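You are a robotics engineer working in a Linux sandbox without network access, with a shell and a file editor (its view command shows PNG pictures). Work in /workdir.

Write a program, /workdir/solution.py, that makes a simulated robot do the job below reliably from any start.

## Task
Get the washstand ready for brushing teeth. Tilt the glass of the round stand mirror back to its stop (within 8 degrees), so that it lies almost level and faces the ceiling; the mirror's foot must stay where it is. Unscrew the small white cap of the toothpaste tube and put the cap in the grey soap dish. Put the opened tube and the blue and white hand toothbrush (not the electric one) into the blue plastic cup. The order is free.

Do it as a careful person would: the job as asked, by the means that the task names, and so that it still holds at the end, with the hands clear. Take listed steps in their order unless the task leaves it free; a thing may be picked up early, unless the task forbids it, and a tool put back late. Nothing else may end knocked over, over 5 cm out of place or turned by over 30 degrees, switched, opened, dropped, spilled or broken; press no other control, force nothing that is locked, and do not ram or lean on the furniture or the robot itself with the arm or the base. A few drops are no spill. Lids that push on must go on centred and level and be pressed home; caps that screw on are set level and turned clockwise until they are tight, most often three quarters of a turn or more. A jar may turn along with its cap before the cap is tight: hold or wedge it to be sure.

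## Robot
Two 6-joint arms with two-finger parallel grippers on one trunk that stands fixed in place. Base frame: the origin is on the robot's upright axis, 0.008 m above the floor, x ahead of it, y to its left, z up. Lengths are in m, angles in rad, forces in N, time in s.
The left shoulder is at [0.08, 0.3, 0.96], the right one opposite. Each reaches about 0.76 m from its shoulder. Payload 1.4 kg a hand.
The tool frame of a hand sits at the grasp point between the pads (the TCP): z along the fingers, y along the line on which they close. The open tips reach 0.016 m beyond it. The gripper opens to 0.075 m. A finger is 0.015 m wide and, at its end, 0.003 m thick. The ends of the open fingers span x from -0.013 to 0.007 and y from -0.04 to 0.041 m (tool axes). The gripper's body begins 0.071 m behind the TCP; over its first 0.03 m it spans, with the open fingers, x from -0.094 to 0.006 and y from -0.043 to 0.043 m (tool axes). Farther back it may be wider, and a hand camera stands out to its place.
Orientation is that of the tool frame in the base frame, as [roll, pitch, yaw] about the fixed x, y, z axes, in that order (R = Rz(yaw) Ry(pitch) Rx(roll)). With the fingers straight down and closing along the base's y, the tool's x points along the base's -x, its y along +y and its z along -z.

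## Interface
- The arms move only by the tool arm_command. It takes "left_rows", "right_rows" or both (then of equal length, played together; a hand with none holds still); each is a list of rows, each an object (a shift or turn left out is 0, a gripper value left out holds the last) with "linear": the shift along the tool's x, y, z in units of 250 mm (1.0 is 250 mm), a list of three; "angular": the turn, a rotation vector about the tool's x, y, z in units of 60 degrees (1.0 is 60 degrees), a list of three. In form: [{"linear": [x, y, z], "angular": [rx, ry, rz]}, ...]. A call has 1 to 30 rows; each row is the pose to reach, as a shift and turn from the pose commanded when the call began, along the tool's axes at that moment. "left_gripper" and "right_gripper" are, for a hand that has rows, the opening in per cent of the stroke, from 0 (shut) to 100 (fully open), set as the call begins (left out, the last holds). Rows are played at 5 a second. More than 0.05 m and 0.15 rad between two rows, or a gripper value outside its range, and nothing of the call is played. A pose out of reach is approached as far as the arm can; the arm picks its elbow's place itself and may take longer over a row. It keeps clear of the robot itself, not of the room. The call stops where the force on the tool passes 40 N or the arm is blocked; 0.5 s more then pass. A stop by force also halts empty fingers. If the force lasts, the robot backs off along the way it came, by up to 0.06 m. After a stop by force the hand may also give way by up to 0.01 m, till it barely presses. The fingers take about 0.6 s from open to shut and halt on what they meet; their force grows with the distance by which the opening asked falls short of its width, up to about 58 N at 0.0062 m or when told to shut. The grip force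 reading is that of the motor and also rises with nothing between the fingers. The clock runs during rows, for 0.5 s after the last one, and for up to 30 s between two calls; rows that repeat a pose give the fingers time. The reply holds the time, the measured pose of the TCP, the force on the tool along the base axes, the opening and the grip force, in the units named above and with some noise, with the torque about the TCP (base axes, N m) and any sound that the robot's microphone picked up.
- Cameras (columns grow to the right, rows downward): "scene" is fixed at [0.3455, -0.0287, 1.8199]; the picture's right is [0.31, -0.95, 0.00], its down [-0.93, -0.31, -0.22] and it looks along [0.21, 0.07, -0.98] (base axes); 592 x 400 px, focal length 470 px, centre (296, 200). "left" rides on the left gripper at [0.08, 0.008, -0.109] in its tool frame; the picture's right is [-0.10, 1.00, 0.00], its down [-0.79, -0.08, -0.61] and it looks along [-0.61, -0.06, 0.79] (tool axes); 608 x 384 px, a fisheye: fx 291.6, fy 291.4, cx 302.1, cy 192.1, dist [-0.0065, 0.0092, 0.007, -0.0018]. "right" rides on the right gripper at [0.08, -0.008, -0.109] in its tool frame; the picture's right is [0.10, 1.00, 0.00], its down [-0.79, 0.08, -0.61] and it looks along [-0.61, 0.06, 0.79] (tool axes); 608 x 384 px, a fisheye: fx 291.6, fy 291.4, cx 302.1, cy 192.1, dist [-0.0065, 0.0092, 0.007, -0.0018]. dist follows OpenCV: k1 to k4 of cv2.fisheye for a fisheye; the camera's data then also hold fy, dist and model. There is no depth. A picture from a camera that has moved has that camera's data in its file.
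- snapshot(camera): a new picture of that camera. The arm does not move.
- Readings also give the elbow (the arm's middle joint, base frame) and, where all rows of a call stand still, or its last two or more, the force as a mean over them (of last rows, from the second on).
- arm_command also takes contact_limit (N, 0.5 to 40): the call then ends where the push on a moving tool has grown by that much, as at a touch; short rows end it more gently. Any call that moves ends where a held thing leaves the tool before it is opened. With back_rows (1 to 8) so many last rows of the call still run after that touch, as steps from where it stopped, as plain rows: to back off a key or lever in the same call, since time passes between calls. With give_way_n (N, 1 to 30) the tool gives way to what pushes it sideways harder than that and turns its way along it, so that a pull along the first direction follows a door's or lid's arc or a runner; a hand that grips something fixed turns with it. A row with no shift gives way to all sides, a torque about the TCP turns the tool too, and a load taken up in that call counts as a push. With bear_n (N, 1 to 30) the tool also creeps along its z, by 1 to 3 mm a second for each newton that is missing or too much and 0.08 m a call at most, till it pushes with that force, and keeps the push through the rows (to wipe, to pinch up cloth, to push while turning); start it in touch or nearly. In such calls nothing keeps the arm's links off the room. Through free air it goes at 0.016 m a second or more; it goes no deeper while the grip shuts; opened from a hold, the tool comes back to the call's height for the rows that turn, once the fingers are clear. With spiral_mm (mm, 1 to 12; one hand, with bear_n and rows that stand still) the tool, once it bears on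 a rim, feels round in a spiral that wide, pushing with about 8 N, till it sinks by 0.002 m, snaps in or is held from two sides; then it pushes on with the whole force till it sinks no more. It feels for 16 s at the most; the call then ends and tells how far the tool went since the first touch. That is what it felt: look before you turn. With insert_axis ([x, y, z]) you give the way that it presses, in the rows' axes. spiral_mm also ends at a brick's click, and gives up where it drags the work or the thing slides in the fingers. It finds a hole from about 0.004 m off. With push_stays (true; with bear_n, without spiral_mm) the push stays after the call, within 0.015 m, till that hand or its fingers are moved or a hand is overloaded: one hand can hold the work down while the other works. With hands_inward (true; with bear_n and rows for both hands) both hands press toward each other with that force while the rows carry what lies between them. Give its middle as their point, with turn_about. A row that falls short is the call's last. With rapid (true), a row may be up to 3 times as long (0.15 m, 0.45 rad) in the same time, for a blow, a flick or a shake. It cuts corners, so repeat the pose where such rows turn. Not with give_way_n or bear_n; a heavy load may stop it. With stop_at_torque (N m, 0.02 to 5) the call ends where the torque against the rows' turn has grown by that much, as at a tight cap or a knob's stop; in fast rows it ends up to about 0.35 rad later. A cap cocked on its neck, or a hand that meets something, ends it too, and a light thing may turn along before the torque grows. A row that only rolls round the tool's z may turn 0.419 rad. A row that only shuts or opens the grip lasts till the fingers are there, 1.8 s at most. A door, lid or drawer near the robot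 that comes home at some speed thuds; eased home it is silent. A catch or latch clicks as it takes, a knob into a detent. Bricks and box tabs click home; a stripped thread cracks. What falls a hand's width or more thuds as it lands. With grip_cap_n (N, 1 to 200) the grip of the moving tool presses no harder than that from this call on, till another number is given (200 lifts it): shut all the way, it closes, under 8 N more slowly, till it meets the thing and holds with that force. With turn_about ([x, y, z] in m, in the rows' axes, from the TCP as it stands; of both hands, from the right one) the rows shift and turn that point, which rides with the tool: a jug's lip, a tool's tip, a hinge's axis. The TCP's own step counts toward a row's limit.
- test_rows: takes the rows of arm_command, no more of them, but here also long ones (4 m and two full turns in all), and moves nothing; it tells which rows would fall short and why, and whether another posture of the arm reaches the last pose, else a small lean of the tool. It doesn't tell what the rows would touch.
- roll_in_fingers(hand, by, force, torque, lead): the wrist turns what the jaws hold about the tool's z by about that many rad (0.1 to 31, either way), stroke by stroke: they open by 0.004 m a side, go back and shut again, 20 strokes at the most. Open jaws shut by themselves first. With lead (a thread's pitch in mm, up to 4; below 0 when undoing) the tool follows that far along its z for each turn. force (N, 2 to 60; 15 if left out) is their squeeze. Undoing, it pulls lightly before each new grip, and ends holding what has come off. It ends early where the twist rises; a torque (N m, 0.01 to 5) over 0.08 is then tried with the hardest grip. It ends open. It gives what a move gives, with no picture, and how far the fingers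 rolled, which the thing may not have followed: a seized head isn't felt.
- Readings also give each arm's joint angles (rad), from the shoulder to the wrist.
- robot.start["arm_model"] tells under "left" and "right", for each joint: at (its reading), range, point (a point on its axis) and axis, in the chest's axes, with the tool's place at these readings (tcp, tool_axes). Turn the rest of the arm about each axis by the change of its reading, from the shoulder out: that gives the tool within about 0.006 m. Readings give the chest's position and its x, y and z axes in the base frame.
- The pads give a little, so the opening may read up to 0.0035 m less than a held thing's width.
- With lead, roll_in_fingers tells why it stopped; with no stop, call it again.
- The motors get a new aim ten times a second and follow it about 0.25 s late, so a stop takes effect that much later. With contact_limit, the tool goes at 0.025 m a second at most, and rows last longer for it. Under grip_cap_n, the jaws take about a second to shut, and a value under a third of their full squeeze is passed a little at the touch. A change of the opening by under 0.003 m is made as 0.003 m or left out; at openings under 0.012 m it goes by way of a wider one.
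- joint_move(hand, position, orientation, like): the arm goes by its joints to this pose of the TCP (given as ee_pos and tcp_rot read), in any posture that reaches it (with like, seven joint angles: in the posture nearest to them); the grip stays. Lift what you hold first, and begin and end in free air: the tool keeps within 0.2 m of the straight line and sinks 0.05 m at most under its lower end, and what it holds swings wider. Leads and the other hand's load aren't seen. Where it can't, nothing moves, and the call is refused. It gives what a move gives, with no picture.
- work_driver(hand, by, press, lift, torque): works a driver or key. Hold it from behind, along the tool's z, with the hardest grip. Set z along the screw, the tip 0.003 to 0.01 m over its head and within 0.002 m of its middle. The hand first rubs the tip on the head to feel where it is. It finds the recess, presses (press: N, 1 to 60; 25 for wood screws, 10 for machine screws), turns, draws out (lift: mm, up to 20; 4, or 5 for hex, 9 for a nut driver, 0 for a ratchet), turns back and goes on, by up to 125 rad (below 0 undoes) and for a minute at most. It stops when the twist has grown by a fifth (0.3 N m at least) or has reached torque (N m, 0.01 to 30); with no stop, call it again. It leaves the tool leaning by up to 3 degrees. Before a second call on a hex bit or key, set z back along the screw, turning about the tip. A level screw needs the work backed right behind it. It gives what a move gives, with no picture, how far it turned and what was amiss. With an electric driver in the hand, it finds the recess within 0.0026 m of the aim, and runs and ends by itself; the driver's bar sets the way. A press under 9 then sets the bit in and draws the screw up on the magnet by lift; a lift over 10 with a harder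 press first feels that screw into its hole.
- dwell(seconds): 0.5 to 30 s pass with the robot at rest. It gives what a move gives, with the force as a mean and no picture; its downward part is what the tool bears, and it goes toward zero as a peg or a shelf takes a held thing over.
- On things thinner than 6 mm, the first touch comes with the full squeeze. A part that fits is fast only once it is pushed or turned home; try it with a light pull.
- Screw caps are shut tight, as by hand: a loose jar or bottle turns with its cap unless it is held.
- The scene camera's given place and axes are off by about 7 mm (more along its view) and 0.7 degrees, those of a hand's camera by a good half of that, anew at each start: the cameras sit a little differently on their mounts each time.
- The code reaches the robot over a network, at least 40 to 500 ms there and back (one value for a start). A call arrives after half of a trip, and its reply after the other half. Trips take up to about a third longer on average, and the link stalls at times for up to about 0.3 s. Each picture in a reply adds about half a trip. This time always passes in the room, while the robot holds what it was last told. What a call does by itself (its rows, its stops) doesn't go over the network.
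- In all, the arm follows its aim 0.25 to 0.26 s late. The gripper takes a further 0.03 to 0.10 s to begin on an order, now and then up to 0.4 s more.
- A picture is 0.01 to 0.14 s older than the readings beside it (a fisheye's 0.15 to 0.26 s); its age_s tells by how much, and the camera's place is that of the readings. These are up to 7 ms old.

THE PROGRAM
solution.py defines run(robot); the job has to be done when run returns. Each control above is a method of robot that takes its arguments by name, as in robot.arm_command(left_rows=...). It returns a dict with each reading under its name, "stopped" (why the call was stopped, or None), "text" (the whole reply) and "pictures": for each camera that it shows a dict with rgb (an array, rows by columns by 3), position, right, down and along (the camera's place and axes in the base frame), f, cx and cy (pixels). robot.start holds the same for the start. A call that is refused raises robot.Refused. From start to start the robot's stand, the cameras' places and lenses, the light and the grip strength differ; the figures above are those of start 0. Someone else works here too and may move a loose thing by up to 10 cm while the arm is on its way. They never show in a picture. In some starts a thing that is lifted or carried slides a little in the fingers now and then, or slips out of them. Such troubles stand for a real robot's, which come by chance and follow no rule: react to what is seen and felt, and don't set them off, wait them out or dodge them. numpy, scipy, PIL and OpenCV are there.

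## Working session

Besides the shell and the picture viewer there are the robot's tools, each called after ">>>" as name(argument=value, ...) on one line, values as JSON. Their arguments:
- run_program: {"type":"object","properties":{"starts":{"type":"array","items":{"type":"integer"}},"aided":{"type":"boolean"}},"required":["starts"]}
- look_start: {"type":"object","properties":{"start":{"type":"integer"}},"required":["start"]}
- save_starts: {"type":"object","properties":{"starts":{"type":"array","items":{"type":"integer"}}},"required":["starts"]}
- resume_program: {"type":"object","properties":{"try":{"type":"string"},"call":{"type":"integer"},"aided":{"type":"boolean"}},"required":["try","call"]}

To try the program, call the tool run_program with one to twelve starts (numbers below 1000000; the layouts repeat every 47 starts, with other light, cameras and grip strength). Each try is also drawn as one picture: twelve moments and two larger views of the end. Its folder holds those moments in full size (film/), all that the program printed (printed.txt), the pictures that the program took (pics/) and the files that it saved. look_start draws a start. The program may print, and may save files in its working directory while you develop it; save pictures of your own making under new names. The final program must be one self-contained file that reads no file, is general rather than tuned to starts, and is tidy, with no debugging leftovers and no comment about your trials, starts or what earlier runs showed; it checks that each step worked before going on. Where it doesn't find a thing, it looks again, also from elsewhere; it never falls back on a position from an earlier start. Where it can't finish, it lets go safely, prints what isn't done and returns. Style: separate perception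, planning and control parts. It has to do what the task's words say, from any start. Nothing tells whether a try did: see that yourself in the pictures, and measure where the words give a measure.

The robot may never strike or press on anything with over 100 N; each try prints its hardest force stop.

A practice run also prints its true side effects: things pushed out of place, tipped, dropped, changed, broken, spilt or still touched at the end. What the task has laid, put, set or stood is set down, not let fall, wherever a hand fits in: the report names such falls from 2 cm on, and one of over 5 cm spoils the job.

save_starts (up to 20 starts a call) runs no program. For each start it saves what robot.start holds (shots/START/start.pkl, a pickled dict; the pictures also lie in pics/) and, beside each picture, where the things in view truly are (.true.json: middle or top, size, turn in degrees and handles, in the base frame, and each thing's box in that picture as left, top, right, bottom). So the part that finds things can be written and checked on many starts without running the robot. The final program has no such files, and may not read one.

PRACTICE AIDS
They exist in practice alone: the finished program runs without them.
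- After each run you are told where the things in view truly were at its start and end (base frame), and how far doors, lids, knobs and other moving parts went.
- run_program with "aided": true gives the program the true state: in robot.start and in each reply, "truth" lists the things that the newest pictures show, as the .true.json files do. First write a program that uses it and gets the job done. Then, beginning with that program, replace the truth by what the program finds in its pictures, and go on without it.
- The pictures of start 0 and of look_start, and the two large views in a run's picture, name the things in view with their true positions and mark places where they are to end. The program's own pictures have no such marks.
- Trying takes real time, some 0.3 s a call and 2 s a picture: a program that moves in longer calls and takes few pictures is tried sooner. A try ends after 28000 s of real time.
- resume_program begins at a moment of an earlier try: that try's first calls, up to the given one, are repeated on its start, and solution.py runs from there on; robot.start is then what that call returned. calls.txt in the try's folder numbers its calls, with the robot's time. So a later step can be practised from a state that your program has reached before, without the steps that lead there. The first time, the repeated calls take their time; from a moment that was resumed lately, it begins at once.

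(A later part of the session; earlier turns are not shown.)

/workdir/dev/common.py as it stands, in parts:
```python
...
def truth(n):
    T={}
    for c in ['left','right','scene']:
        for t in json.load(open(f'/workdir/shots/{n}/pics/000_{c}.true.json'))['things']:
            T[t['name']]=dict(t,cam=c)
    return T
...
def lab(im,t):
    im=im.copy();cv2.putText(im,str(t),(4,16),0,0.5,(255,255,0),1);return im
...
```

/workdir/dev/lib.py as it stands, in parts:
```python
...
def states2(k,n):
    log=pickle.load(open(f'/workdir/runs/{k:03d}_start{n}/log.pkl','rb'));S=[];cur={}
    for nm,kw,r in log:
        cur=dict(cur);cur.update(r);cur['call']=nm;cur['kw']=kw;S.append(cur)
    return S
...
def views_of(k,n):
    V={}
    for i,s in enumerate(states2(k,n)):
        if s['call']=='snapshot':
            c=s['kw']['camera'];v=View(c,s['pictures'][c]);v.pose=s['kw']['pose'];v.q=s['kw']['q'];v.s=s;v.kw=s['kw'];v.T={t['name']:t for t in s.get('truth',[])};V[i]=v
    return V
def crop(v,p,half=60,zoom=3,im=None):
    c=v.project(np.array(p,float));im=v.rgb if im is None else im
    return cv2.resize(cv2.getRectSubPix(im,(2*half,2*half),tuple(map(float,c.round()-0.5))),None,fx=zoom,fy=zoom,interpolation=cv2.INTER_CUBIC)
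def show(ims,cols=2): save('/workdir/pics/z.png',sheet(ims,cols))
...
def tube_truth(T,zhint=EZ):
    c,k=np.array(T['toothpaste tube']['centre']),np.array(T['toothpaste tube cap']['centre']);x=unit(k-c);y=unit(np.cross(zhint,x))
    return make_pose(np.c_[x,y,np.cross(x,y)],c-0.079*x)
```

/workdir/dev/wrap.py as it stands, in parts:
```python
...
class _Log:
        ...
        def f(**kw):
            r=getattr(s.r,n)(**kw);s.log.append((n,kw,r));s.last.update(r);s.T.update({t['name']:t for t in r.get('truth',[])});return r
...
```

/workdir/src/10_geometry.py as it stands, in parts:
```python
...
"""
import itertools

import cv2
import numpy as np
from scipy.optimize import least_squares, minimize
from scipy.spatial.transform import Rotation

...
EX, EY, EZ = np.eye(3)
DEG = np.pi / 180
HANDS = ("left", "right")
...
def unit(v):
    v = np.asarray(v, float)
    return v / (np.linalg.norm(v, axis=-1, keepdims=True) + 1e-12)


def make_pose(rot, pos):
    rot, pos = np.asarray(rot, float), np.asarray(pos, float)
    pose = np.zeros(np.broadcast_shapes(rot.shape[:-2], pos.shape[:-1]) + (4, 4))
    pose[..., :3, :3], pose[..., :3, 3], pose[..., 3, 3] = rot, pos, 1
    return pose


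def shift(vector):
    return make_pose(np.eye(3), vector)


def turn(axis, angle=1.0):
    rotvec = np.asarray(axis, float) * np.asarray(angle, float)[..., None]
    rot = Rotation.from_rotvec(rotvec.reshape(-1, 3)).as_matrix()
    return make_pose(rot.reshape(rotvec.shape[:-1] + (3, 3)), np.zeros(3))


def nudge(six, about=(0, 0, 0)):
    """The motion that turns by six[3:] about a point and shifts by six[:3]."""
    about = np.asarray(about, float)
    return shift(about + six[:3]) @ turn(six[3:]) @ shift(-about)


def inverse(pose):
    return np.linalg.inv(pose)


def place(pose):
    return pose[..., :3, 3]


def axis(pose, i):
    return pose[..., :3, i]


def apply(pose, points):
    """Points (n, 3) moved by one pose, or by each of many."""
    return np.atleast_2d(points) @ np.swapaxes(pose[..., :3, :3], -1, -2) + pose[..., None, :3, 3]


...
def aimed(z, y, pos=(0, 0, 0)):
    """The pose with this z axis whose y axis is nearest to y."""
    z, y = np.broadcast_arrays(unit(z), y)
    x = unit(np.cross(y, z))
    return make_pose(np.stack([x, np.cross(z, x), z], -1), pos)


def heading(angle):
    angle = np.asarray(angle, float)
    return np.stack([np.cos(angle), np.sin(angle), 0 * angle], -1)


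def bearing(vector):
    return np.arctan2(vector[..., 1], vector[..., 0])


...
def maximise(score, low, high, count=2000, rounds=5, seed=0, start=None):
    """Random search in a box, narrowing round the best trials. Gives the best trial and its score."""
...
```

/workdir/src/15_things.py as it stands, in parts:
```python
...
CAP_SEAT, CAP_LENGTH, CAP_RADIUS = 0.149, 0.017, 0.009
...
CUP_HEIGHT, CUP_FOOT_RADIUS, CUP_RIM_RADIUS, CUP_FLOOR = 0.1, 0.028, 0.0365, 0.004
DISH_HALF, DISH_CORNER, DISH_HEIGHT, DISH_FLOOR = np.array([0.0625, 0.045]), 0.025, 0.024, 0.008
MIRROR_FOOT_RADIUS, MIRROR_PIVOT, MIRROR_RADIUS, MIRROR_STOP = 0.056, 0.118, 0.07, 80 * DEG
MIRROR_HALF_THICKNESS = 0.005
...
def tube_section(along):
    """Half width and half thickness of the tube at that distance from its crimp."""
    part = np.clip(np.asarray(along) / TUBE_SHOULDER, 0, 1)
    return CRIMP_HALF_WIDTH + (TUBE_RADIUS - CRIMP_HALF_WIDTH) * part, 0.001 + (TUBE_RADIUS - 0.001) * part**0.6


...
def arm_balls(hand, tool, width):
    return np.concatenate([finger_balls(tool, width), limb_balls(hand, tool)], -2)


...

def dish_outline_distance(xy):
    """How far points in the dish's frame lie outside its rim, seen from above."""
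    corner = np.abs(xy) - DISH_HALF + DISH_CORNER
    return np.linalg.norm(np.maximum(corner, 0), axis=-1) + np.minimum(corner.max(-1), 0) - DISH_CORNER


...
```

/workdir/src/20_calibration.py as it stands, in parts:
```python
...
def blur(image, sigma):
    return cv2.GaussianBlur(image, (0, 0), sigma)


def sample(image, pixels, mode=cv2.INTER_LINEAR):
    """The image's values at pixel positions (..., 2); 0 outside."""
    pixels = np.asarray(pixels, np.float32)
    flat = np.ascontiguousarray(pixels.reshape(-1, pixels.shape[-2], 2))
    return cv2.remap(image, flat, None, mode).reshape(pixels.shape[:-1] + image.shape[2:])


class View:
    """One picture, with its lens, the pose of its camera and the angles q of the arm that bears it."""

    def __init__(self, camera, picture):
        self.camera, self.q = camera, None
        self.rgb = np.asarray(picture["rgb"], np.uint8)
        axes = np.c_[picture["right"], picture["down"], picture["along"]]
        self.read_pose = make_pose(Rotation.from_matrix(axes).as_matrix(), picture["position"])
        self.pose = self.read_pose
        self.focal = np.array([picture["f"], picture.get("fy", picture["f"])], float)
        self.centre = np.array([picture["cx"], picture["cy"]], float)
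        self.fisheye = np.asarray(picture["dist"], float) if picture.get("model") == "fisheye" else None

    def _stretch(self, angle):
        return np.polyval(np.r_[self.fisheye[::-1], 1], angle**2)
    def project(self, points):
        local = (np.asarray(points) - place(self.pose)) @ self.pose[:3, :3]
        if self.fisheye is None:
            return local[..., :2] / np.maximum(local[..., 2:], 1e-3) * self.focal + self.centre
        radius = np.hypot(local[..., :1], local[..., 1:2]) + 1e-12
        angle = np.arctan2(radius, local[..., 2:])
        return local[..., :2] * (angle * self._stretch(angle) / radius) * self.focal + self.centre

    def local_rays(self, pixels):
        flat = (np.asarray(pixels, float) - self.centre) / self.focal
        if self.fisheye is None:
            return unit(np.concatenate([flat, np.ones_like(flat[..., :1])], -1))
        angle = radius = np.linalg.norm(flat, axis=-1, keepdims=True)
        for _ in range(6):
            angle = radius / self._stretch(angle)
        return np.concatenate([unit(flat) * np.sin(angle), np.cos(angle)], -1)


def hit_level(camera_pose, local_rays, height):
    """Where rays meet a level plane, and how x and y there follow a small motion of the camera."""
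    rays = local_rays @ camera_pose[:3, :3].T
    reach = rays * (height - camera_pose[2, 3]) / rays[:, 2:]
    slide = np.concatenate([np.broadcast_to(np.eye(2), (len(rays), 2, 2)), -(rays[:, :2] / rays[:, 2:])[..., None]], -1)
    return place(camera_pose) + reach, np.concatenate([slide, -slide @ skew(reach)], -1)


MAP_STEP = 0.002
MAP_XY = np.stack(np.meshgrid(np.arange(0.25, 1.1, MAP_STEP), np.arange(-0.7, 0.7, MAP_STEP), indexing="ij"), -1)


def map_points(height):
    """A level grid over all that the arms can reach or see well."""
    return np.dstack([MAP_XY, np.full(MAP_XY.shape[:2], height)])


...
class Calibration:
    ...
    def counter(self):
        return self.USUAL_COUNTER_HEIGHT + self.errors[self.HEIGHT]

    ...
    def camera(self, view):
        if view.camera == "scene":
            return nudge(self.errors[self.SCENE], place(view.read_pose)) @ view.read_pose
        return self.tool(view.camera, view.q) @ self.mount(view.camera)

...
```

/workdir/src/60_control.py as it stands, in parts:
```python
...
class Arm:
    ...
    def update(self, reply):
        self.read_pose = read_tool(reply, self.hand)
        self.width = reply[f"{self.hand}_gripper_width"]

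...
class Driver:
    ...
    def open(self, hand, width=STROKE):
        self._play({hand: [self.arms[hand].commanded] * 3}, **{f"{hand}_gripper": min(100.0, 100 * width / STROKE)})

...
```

View /workdir/pics/z.png

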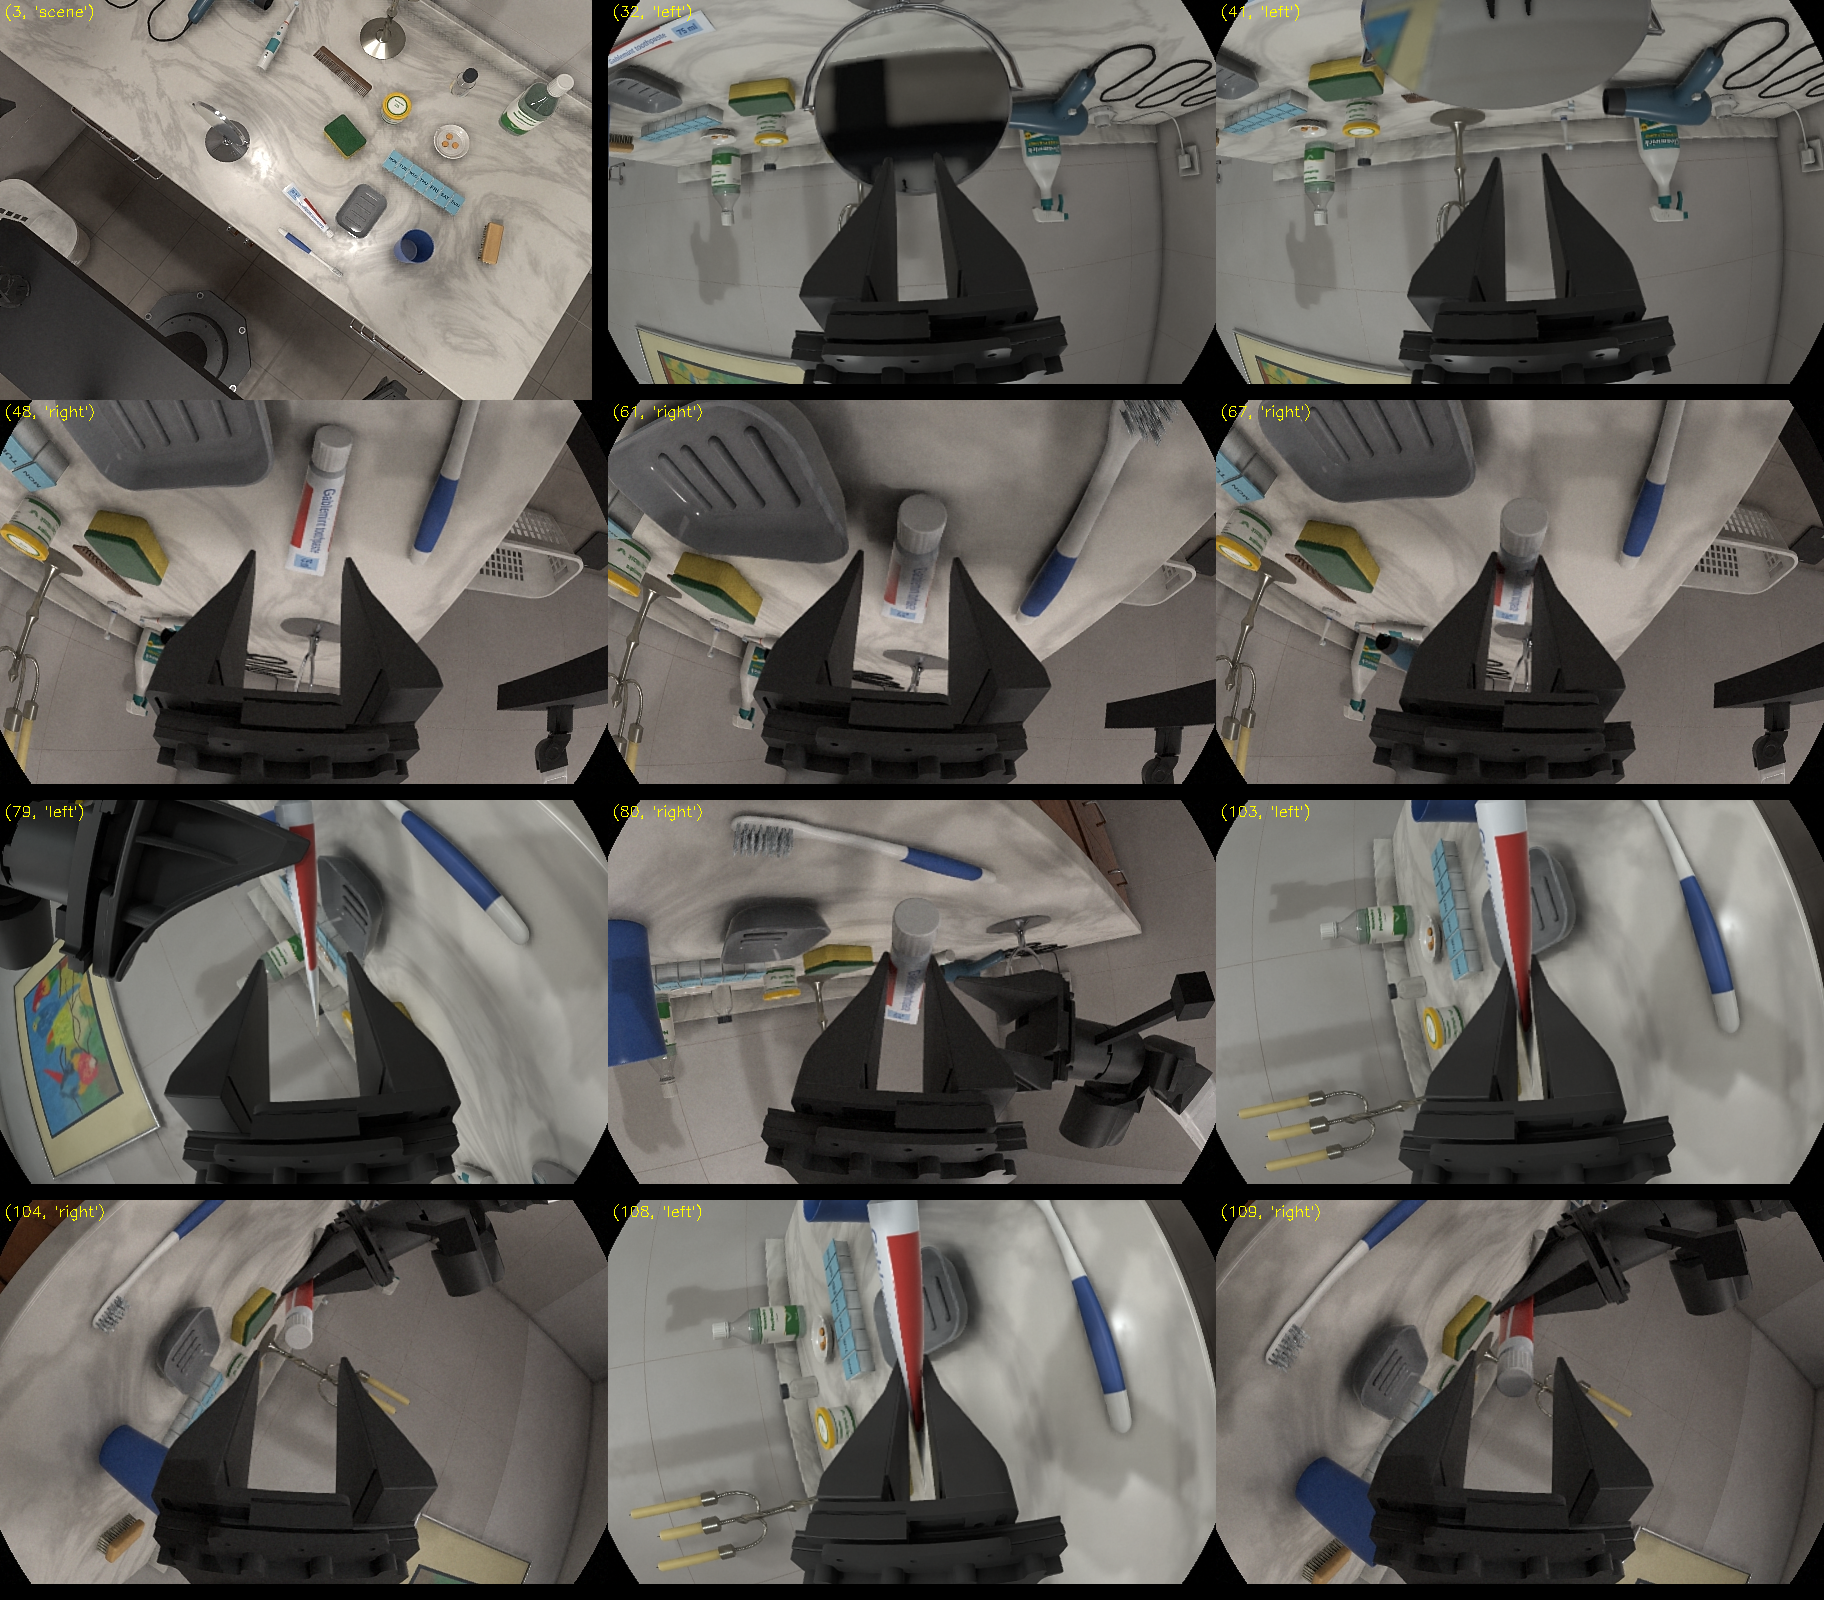

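```bash
cd /workdir/dev; cat >> lib.py <<'EOF'
def truth_at(k,n):
    "truth accumulated up to the next scene picture, for every view"
    S=states2(k,n);T=dict(truth(n)) if n<60 else {};acc={}
    for i,s in enumerate(S):
        if s['call']=='snapshot':
            T=dict(T);T.update({t['name']:t for t in s.get('truth',[])});acc[i]=T
            j=i-1
            while S[j]['call']=='snapshot': acc[j]=T;j-=1
    return acc
def tube_true(T,hint):
    t=T['toothpaste tube'];c,k=np.array(t['centre']),np.array(T['toothpaste tube cap']['centre']);x=unit(k-c)
    if abs(np.linalg.norm(k-c)-0.08)>0.006:
        x=axis(hint,0);x=heading(bearing(x))*np.sin(t['tilt']*DEG)+EZ*np.cos(t['tilt']*DEG)
    y=unit(np.cross(x,heading((t['yaw']+90)*DEG)))
    if abs(x@heading((t['yaw']+90)*DEG))>0.97: y=unit(np.cross(axis(hint,2),x))
    y*=np.sign(y@axis(hint,1))
    return make_pose(np.c_[x,y,np.cross(x,y)],c-0.079*x)
def held(v,name):
    for h,(l,hold,w) in v.kw['loads'].items():
        if l==name: return v.kw['tools'][h]@hold
EOF
python3 -c "
from lib import *
ims=[]
s,th=np.meshgrid(np.arange(0,0.15,0.0005),np.arange(-180,180,2)*DEG)
a,b=tube_section(s);P=np.dstack([s,a*np.sin(th),b*np.cos(th)]);N=unit(np.dstack([0*s,b*np.sin(th),a*np.cos(th)]))
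for k,n in((7,4),(7,0),(7,3)):
  V=views_of(k,n);A=truth_at(k,n);c=0
  for i,v in V.items():
    if v.camera=='scene' or i<44 or i>215: continue
    H=held(v,'tube')
    if H is None: H=tube_truth(A[i])
    T=tube_true(A[i],H);e=apply(inverse(T),place(v.pose))[0];f=(unit(e-P)*N).sum(-1)
    if f[:,180].max()<0.55: continue
    c+=1
    if c>1 and np.linalg.norm(e-last)<0.03: continue
    last=e
    im=sample(v.rgb,v.project(apply(T,P)))*(f>0.1)[...,None].astype(np.uint8);im[::15,:6]=255;im[-6:,::20]=255;ims.append(lab(im,(n,i,v.camera[0])))
show(ims[:20],5)
"
```

```text
(no output)
```

View /workdir/pics/z.png

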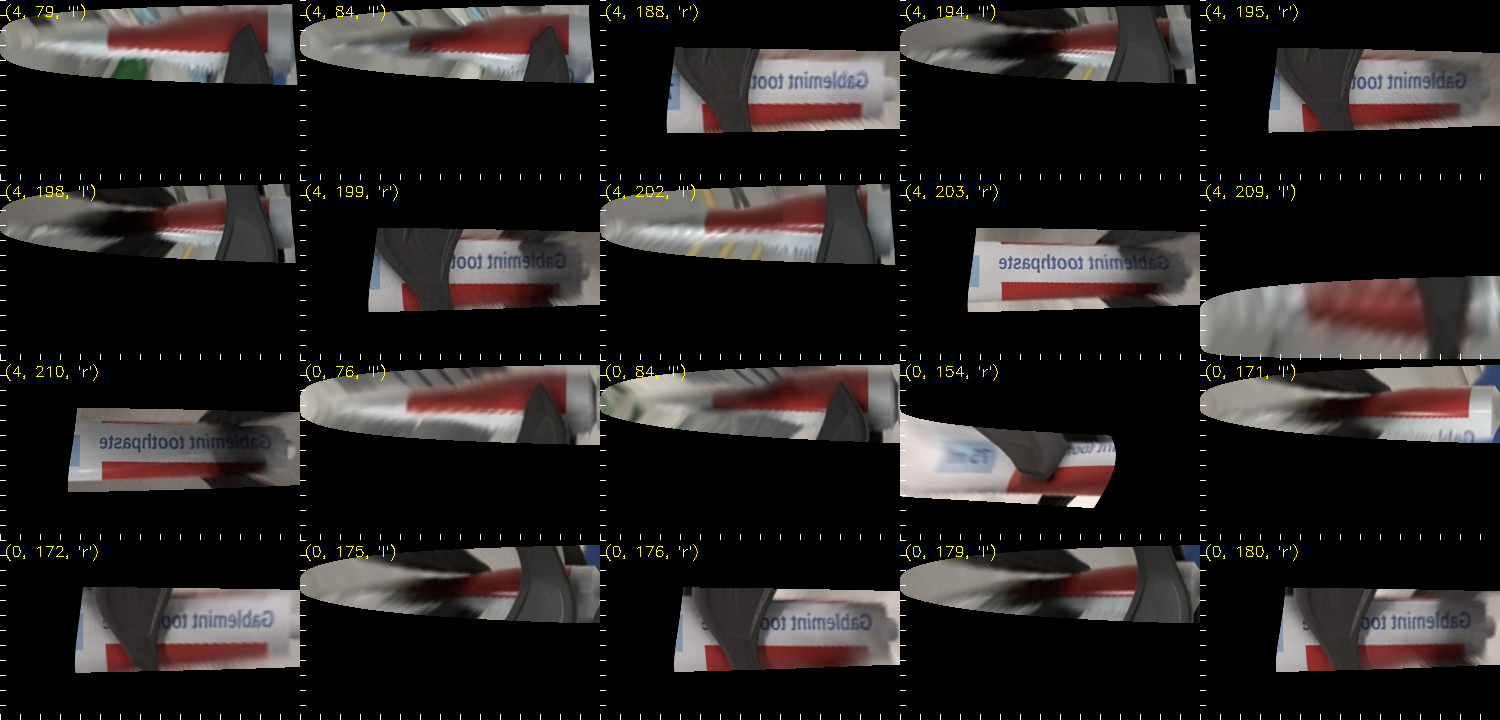

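```bash
cd /workdir/dev; python3 -c "
from lib import *
V=views_of(7,4);A=truth_at(7,4)
ims=[]
for i in [5,8,11,14,17,20,23,26,43,39]:
    ims.append(lab(crop(V[i],np.array(A[i]['stand mirror']['centre'])+[0,0,0.03],100,2),i))
for i,h,z in [(48,100,2),(104,50,4),(151,100,2),(188,100,2),(209,100,2),(222,50,4),(227,100,2),(228,33,6),(270,33,6),(232,200,1)]:
    ims.append(lab(crop(V[i],A[i]['toothpaste tube' if i!=232 else 'spare toothbrush']['centre'],h,z),i))
show(ims,5)
"
```

```text
(no output)
```

View /workdir/pics/z.png

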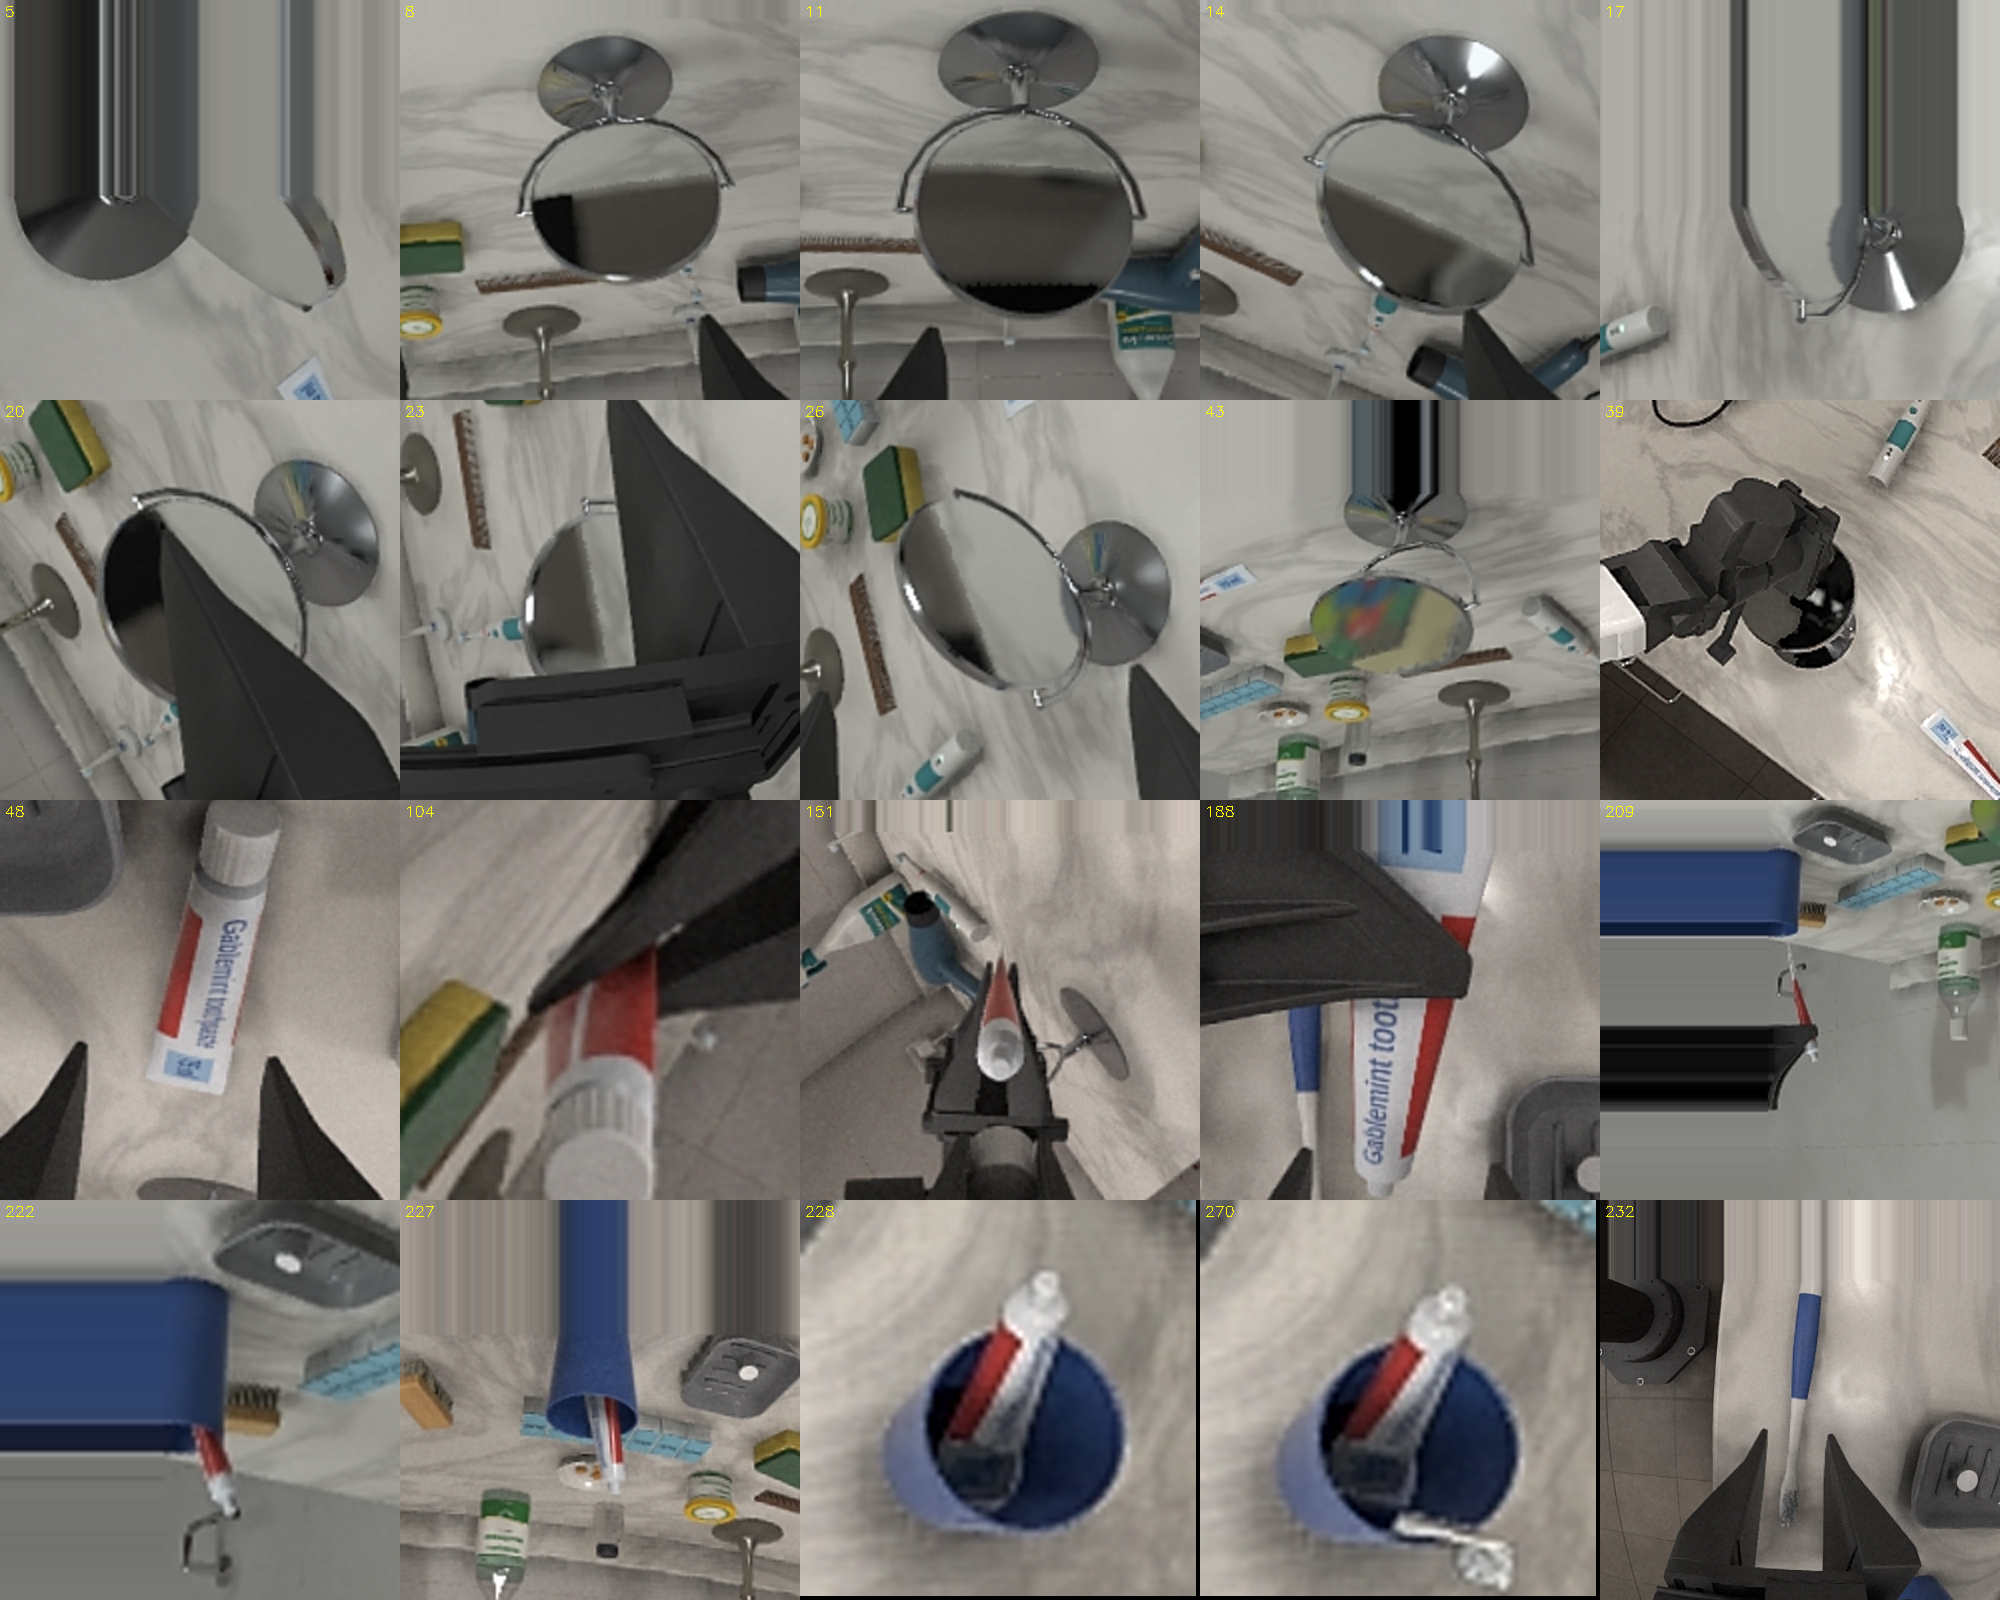

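```bash
cd /workdir; python3 - <<'EOF'
p='src/20_calibration.py';s=open(p).read()
s=s.replace('''    """One picture, with its lens, the pose of its camera and the angles q of the arm that bears it."""

    def __init__(self, camera, picture):
        self.camera, self.q = camera, None
        self.rgb = np.asarray(picture["rgb"], np.uint8)
''','''    """One picture, with its lens, its camera's pose, the angles q of the arm that bears it, and both arms' balls."""

    def __init__(self, camera, picture):
        self.camera, self.q, self.arm_balls = camera, None, np.zeros((0, 4))
        self.rgb = np.asarray(picture["rgb"], np.uint8)
''')
s=s.replace('''        return np.concatenate([unit(flat) * np.sin(angle), np.cos(angle)], -1)

''','''        return np.concatenate([unit(flat) * np.sin(angle), np.cos(angle)], -1)

    def sees(self, points):
        """Which points are in the picture and not behind an arm."""
        pixels, (rows, columns) = self.project(points), self.rgb.shape[:2]
        inside = ((pixels > 2) & (pixels < [columns - 3, rows - 3])).all(-1)
        if self.fisheye is not None:
            inside &= np.linalg.norm(pixels - self.centre, axis=-1) < 0.49 * columns
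        return inside & (sight_gap(place(self.pose), points, self.arm_balls) > 0.002)

    @functools.cached_property
    def tint(self):
        """The logarithm of each pixel's colour, relative to that of the counter."""
        colour = blur(self.rgb.astype(np.float32), 0.6)
        grey = colour.mean(-1)
        low, high = np.percentile(grey, [70, 90])
        return np.log(0.94 * colour / (np.median(colour[(grey >= low) & (grey <= high)], 0) + 1) + 0.06)

''')
open(p,'w').write(s)
p='src/10_geometry.py';s=open(p).read()
s=s.replace('import itertools\n','import functools\n').replace('from scipy.optimize import least_squares, minimize\n','')
open(p,'w').write(s)
p='src/15_things.py';s=open(p).read()
s=s.replace('''def dish_outline_distance''','''def sight_gap(eyes, points, balls):
    """How far each line from an eye to a point passes the nearest ball, not counting balls round the eye."""
    sight, centres = (points - eyes)[..., None, :], balls[:, :3] - eyes[..., None, :]
    part = np.clip((sight * centres).sum(-1) / (sight**2).sum(-1), 0, 1)
    gaps = np.linalg.norm(centres - part[..., None] * sight, axis=-1) - balls[:, 3]
    return np.where(np.linalg.norm(centres, axis=-1) > balls[:, 3] + 0.005, gaps, 1).min(-1, initial=1)


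def dish_outline_distance''')
open(p,'w').write(s)
EOF
cat > src/30_finding.py <<'EOF'
# ======================================================================================
# Perception: finds the things by fitting their outlines to the pictures
# ======================================================================================

RED, BLUE, DARK, PLAIN = range(4)
COLOUR_AXES = np.array([[1, -0.5, -0.5], [0, -1, 1], [-1 / 3, -1 / 3, -1 / 3]], np.float32)
FAINT_EDGE = np.array([0.15, 0.1, 0.12, 0.08], np.float32)
ROUND = (np.arange(36) + 0.5) * 10 * DEG
LENGTHWISE = aimed(EX, EZ)


class Surface:
    """A painted mesh made of closed rings, which follow each other like the turns of a right-handed screw."""

    def __init__(self, points, paint):
        self.points, self.paint = points, np.broadcast_to(paint, points.shape[:2])
        self.tangents = np.roll(points, -1, 1) - np.roll(points, 1, 1), np.gradient(points, axis=0)
        self.normals = unit(np.cross(*map(unit, self.tangents)))

    def outline(self, eye):
        """The edges that the eye sees: points, directions across them away from the paint, and the paint."""
        sight = unit(eye - self.points)
        facing = (sight * self.normals).sum(-1)
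        edges = []
        for way, tangents in enumerate(self.tangents):
            points, normals, paint, next_facing = (np.roll(values, -1, way) for values in
                                                   (self.points, self.normals, self.paint, facing))
            linked = np.arange(len(points))[:, None] < len(points) - 1 + way
            at = linked & (facing * next_facing < 0)
            part = (facing[at] / (facing - next_facing)[at])[:, None]
            edges.append((self.points[at] + part * (points - self.points)[at],
                          unit(self.normals[at] + part * (normals - self.normals)[at]), paint[at]))
            at = linked & (paint != self.paint) & (facing > 0.15)
            across = np.cross(tangents[at], sight[at])
            across *= ((across * (points - self.points)[at]).sum(-1) * (paint - self.paint)[at])[:, None]
            edges.append(((points + self.points)[at] / 2, unit(across), np.minimum(paint, self.paint)[at]))
        return edges


def rings(profile, squareness=2.0):
    """Mesh points round the z axis, from rows of a height and one or two half sizes. A doubled row is a sharp edge."""
    profile = np.asarray(profile, float)
    ring = heading(ROUND) / np.linalg.norm(heading(ROUND), squareness, axis=1, keepdims=True) + EZ
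    return ring * profile[:, None, [1, -1, 0]]


def cylinder(radius, low, high):
    return rings([(low, radius / 2), (low, radius), *((z, radius) for z in np.linspace(low, high, 4)),
                  (high, radius), (high, radius / 2)])


def tube_surface():
    along = np.arange(19) * 0.008
    body = np.c_[along, np.transpose(tube_section(along))]
    profile = np.vstack([body, body[-1], [(CAP_SEAT, 0.005, 0.005)]])
    label = (np.abs(profile[:, :1] - 0.092) < 0.04) & (np.abs(ROUND - 115 * DEG) > 55 * DEG)
    return Surface(apply(LENGTHWISE, rings(profile)), np.where(label, RED, PLAIN))


def brush_surface():
    along = np.arange(21) * 0.008
    radius = np.interp(along, [0, 0.008, 0.045, 0.092, 0.14, 0.16], [0.003, 0.0052, 0.0068, 0.005, 0.003, 0.004])
    grip = np.abs(along[:, None] - 0.056) < 0.036
    return Surface(apply(LENGTHWISE, rings(np.c_[along, radius, 0.8 * radius])), np.where(grip, BLUE, PLAIN))


def vessel_surface(foot, rim, height, paint, squareness=2.0):
    wall = np.linspace([0, *foot], [height, *rim], 2 + int(height / 0.01))
    return Surface(rings([wall[0] * [1, 0.5, 0.5], wall[0], *wall, wall[-1], wall[-1] * [1, 0.5, 0.5]], squareness), paint)


def yoke_surface():
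    wire = apply(shift((MIRROR_RADIUS + 0.008) * EY), 0.003 * heading(ROUND[::3]))
    return Surface(apply(shift(MIRROR_PIVOT * EZ) @ turn(EX, np.linspace(np.pi, 2 * np.pi, 17)), wire), DARK)


CAP_MESH = apply(LENGTHWISE, cylinder(CAP_RADIUS, 0, CAP_LENGTH))
LOOKS = {
    "tube": [tube_surface()],
    "capped tube": [tube_surface(), Surface(CAP_MESH + CAP_SEAT * EX, PLAIN)],
    "cap": [Surface(CAP_MESH, PLAIN)],
    "brush": [brush_surface()],
    "cup": [vessel_surface([CUP_FOOT_RADIUS] * 2, [CUP_RIM_RADIUS] * 2, CUP_HEIGHT, BLUE)],
    "dish": [vessel_surface(DISH_HALF - 0.008, DISH_HALF, DISH_HEIGHT, DARK, squareness=4.0)],
    "mirror": [Surface(cylinder(MIRROR_FOOT_RADIUS, 0, 0.002), DARK), yoke_surface()],
    "glass": [Surface(apply(LENGTHWISE, cylinder(MIRROR_RADIUS, -MIRROR_HALF_THICKNESS, MIRROR_HALF_THICKNESS)), PLAIN)],
}


def visible_outline(surfaces, pose, view):
    eye = apply(inverse(pose), place(view.pose))[0]
    points, across, paint = map(np.concatenate, zip(*(edge for surface in surfaces for edge in surface.outline(eye))))
    points, across = apply(pose, points), across @ pose[:3, :3].T
    seen = view.sees(points)
    return points[seen], across[seen], paint[seen]


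def edge_strengths(view, points, across, paint, offsets):
    """How clearly, from 0 to 1, the picture shows each point's kind of edge at each offset across it."""
    sight = points - place(view.pose)
    pixel = np.linalg.norm(sight, axis=1, keepdims=True) / view.focal[0]
    half = np.maximum(1.1 * pixel, max(0.0006, 1.5 * (offsets[1] - offsets[0])))
    beside = np.array([-1, 0, 1])[:, None, None] * half * np.cross(unit(sight), across)
    inner, outer = (sample(view.tint, view.project((points + beside)[:, :, None] + (offsets + step)[..., None] * across[:, None])).mean(0)
                    for step in (-half, half))
    contrasts = np.dstack([(inner - outer) @ COLOUR_AXES.T, np.sqrt(((inner - outer)**2).mean(-1))])
    contrast = np.maximum(contrasts[np.arange(len(points)), :, paint], 0)
    contrast[(paint[:, None] == PLAIN) & (inner.min(-1) < -1.0) | (paint[:, None] == RED) & (outer.max(-1) < -1.1)] = 0
    contrast = cv2.GaussianBlur(contrast, (9, 1), 1.5)
    return contrast / (cv2.dilate(contrast, np.ones((1, 15))) + FAINT_EDGE[paint, None])


Fit = collections.namedtuple("Fit", "quality pose")


def fit_outline(surfaces, views, pose, pivot, freedom):
    """Moves a thing from the pose to where its outline best matches the pictures.

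    Each row of freedom is a likely motion about the pivot, as nudge takes it. The fit's quality,
    from 0 to 1, tells how much of the outline's most telling colour was found.
    """
    freedom, steps = np.asarray(freedom), np.arange(-40, 41)
    telling = min(surface.paint.min() for surface in surfaces)
    amounts = np.zeros(len(freedom))
    for span in (3.0, 1.2, 0.4):
        motion = amounts @ freedom
        outlines = [(view, *visible_outline(surfaces, nudge(motion, pivot) @ pose, view)) for view in views]
        outlines = [outline for outline in outlines if len(outline[1])]
        if not outlines:
            return Fit(0.0, pose)
        points, across, paint = (np.concatenate([outline[i] for outline in outlines]) for i in (1, 2, 3))
        follow = np.c_[across, np.cross(points - pivot - motion[:3], across)] @ freedom.T
        step = np.clip(span * np.linalg.norm(follow, axis=1).max() / steps[-1], 0.00025, 0.001)
        strengths = np.concatenate([edge_strengths(*outline, step * steps) for outline in outlines])
        strengths[:, [0, -1]] = 0

        def found(trials):
            at = np.clip((trials - amounts) @ follow.T / step - steps[0], 0, len(steps) - 1)
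            return sample(strengths, np.stack(np.broadcast_arrays(at, np.arange(len(points))), -1))

        def score(trials):
            return found(trials) @ np.where(paint == PLAIN, 0.6, 1) - 0.7 * (trials**2).sum(1)

        best, _ = maximise(score, amounts - span, amounts + span, count=250 * len(freedom), rounds=6, start=amounts)
        quality = found(best[None])[0, paint == telling].sum() / max(25, (paint == telling).sum())
        amounts = best
    return Fit(float(quality), nudge(amounts @ freedom, pivot) @ pose)


EOF
sed -i 's/^import functools/import collections\nimport functools/' src/10_geometry.py
cat >> dev/lib.py <<'EOF'
_views_of=views_of
def views_of(k,n):
    V=_views_of(k,n)
    for v in V.values(): v.arm_balls=np.vstack([arm_balls(h,v.kw['tools'][h],v.kw['loads'][h][2]) for h in HANDS])
    return V
def overlay(v,surfaces,pose,size=400,half=None,text=''):
    P,D,C=visible_outline(surfaces,pose,v)
    if not len(P): return np.zeros((size,size,3),np.uint8)
    px=v.project(P);c=((px.min(0)+px.max(0))/2).round()-0.5;half=half or int(np.ptp(px,axis=0).max()*0.6+6);z=size/(2*half)
    im=cv2.resize(cv2.getRectSubPix(v.rgb,(2*half,2*half),tuple(map(float,c))),(size,size),interpolation=cv2.INTER_CUBIC)
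    d=unit(v.project(P+1e-3*D)-px)
    for p,q,k in zip((px-c)*z+size/2-0.5,d,C):
        col=[(0,255,255),(255,255,0),(255,0,255),(0,255,0)][k]
        cv2.line(im,tuple(np.rint(p).astype(int).tolist()),tuple(np.rint(p+4*q).astype(int).tolist()),col,1)
    return lab(im,text)
def yawpose(t,z): return shift([*t['centre'][:2],z])@turn(EZ,(t['yaw']+180)*DEG)
def counter_truth(T):
    z=T['plastic cup']['centre'][2]-0.05;b=T['spare toothbrush']
    P={k:yawpose(T[n],z) for k,n in(('cup','plastic cup'),('dish','soap dish'),('mirror','stand mirror'))}
    P['tube']=P['capped tube']=tube_truth(T);P['brush']=shift(np.array(b['centre'])-[0,0,0.004])@turn(EZ,b['yaw']*DEG)@shift([-0.095,0,0])
    P['glass']=P['mirror']@shift(MIRROR_PIVOT*EZ)@turn(EY,T['tilting mirror glass']['now']*DEG)
    return P
EOF
cd dev; python3 -c "
from lib import *
V=views_of(7,4);A=truth_at(7,4)
ims=[]
for name,ii in [('mirror',[3,11,26]),('glass',[11,43]),('dish',[3,15,48,160]),('cup',[3,12,227]),('brush',[3,79,232,80]),('capped tube',[3,48,61,21])]:
  for i in ii: ims.append(overlay(V[i],LOOKS[name],counter_truth(A[i])[name],text=i))
show(ims,5)
"
```

```text
(no output)
```

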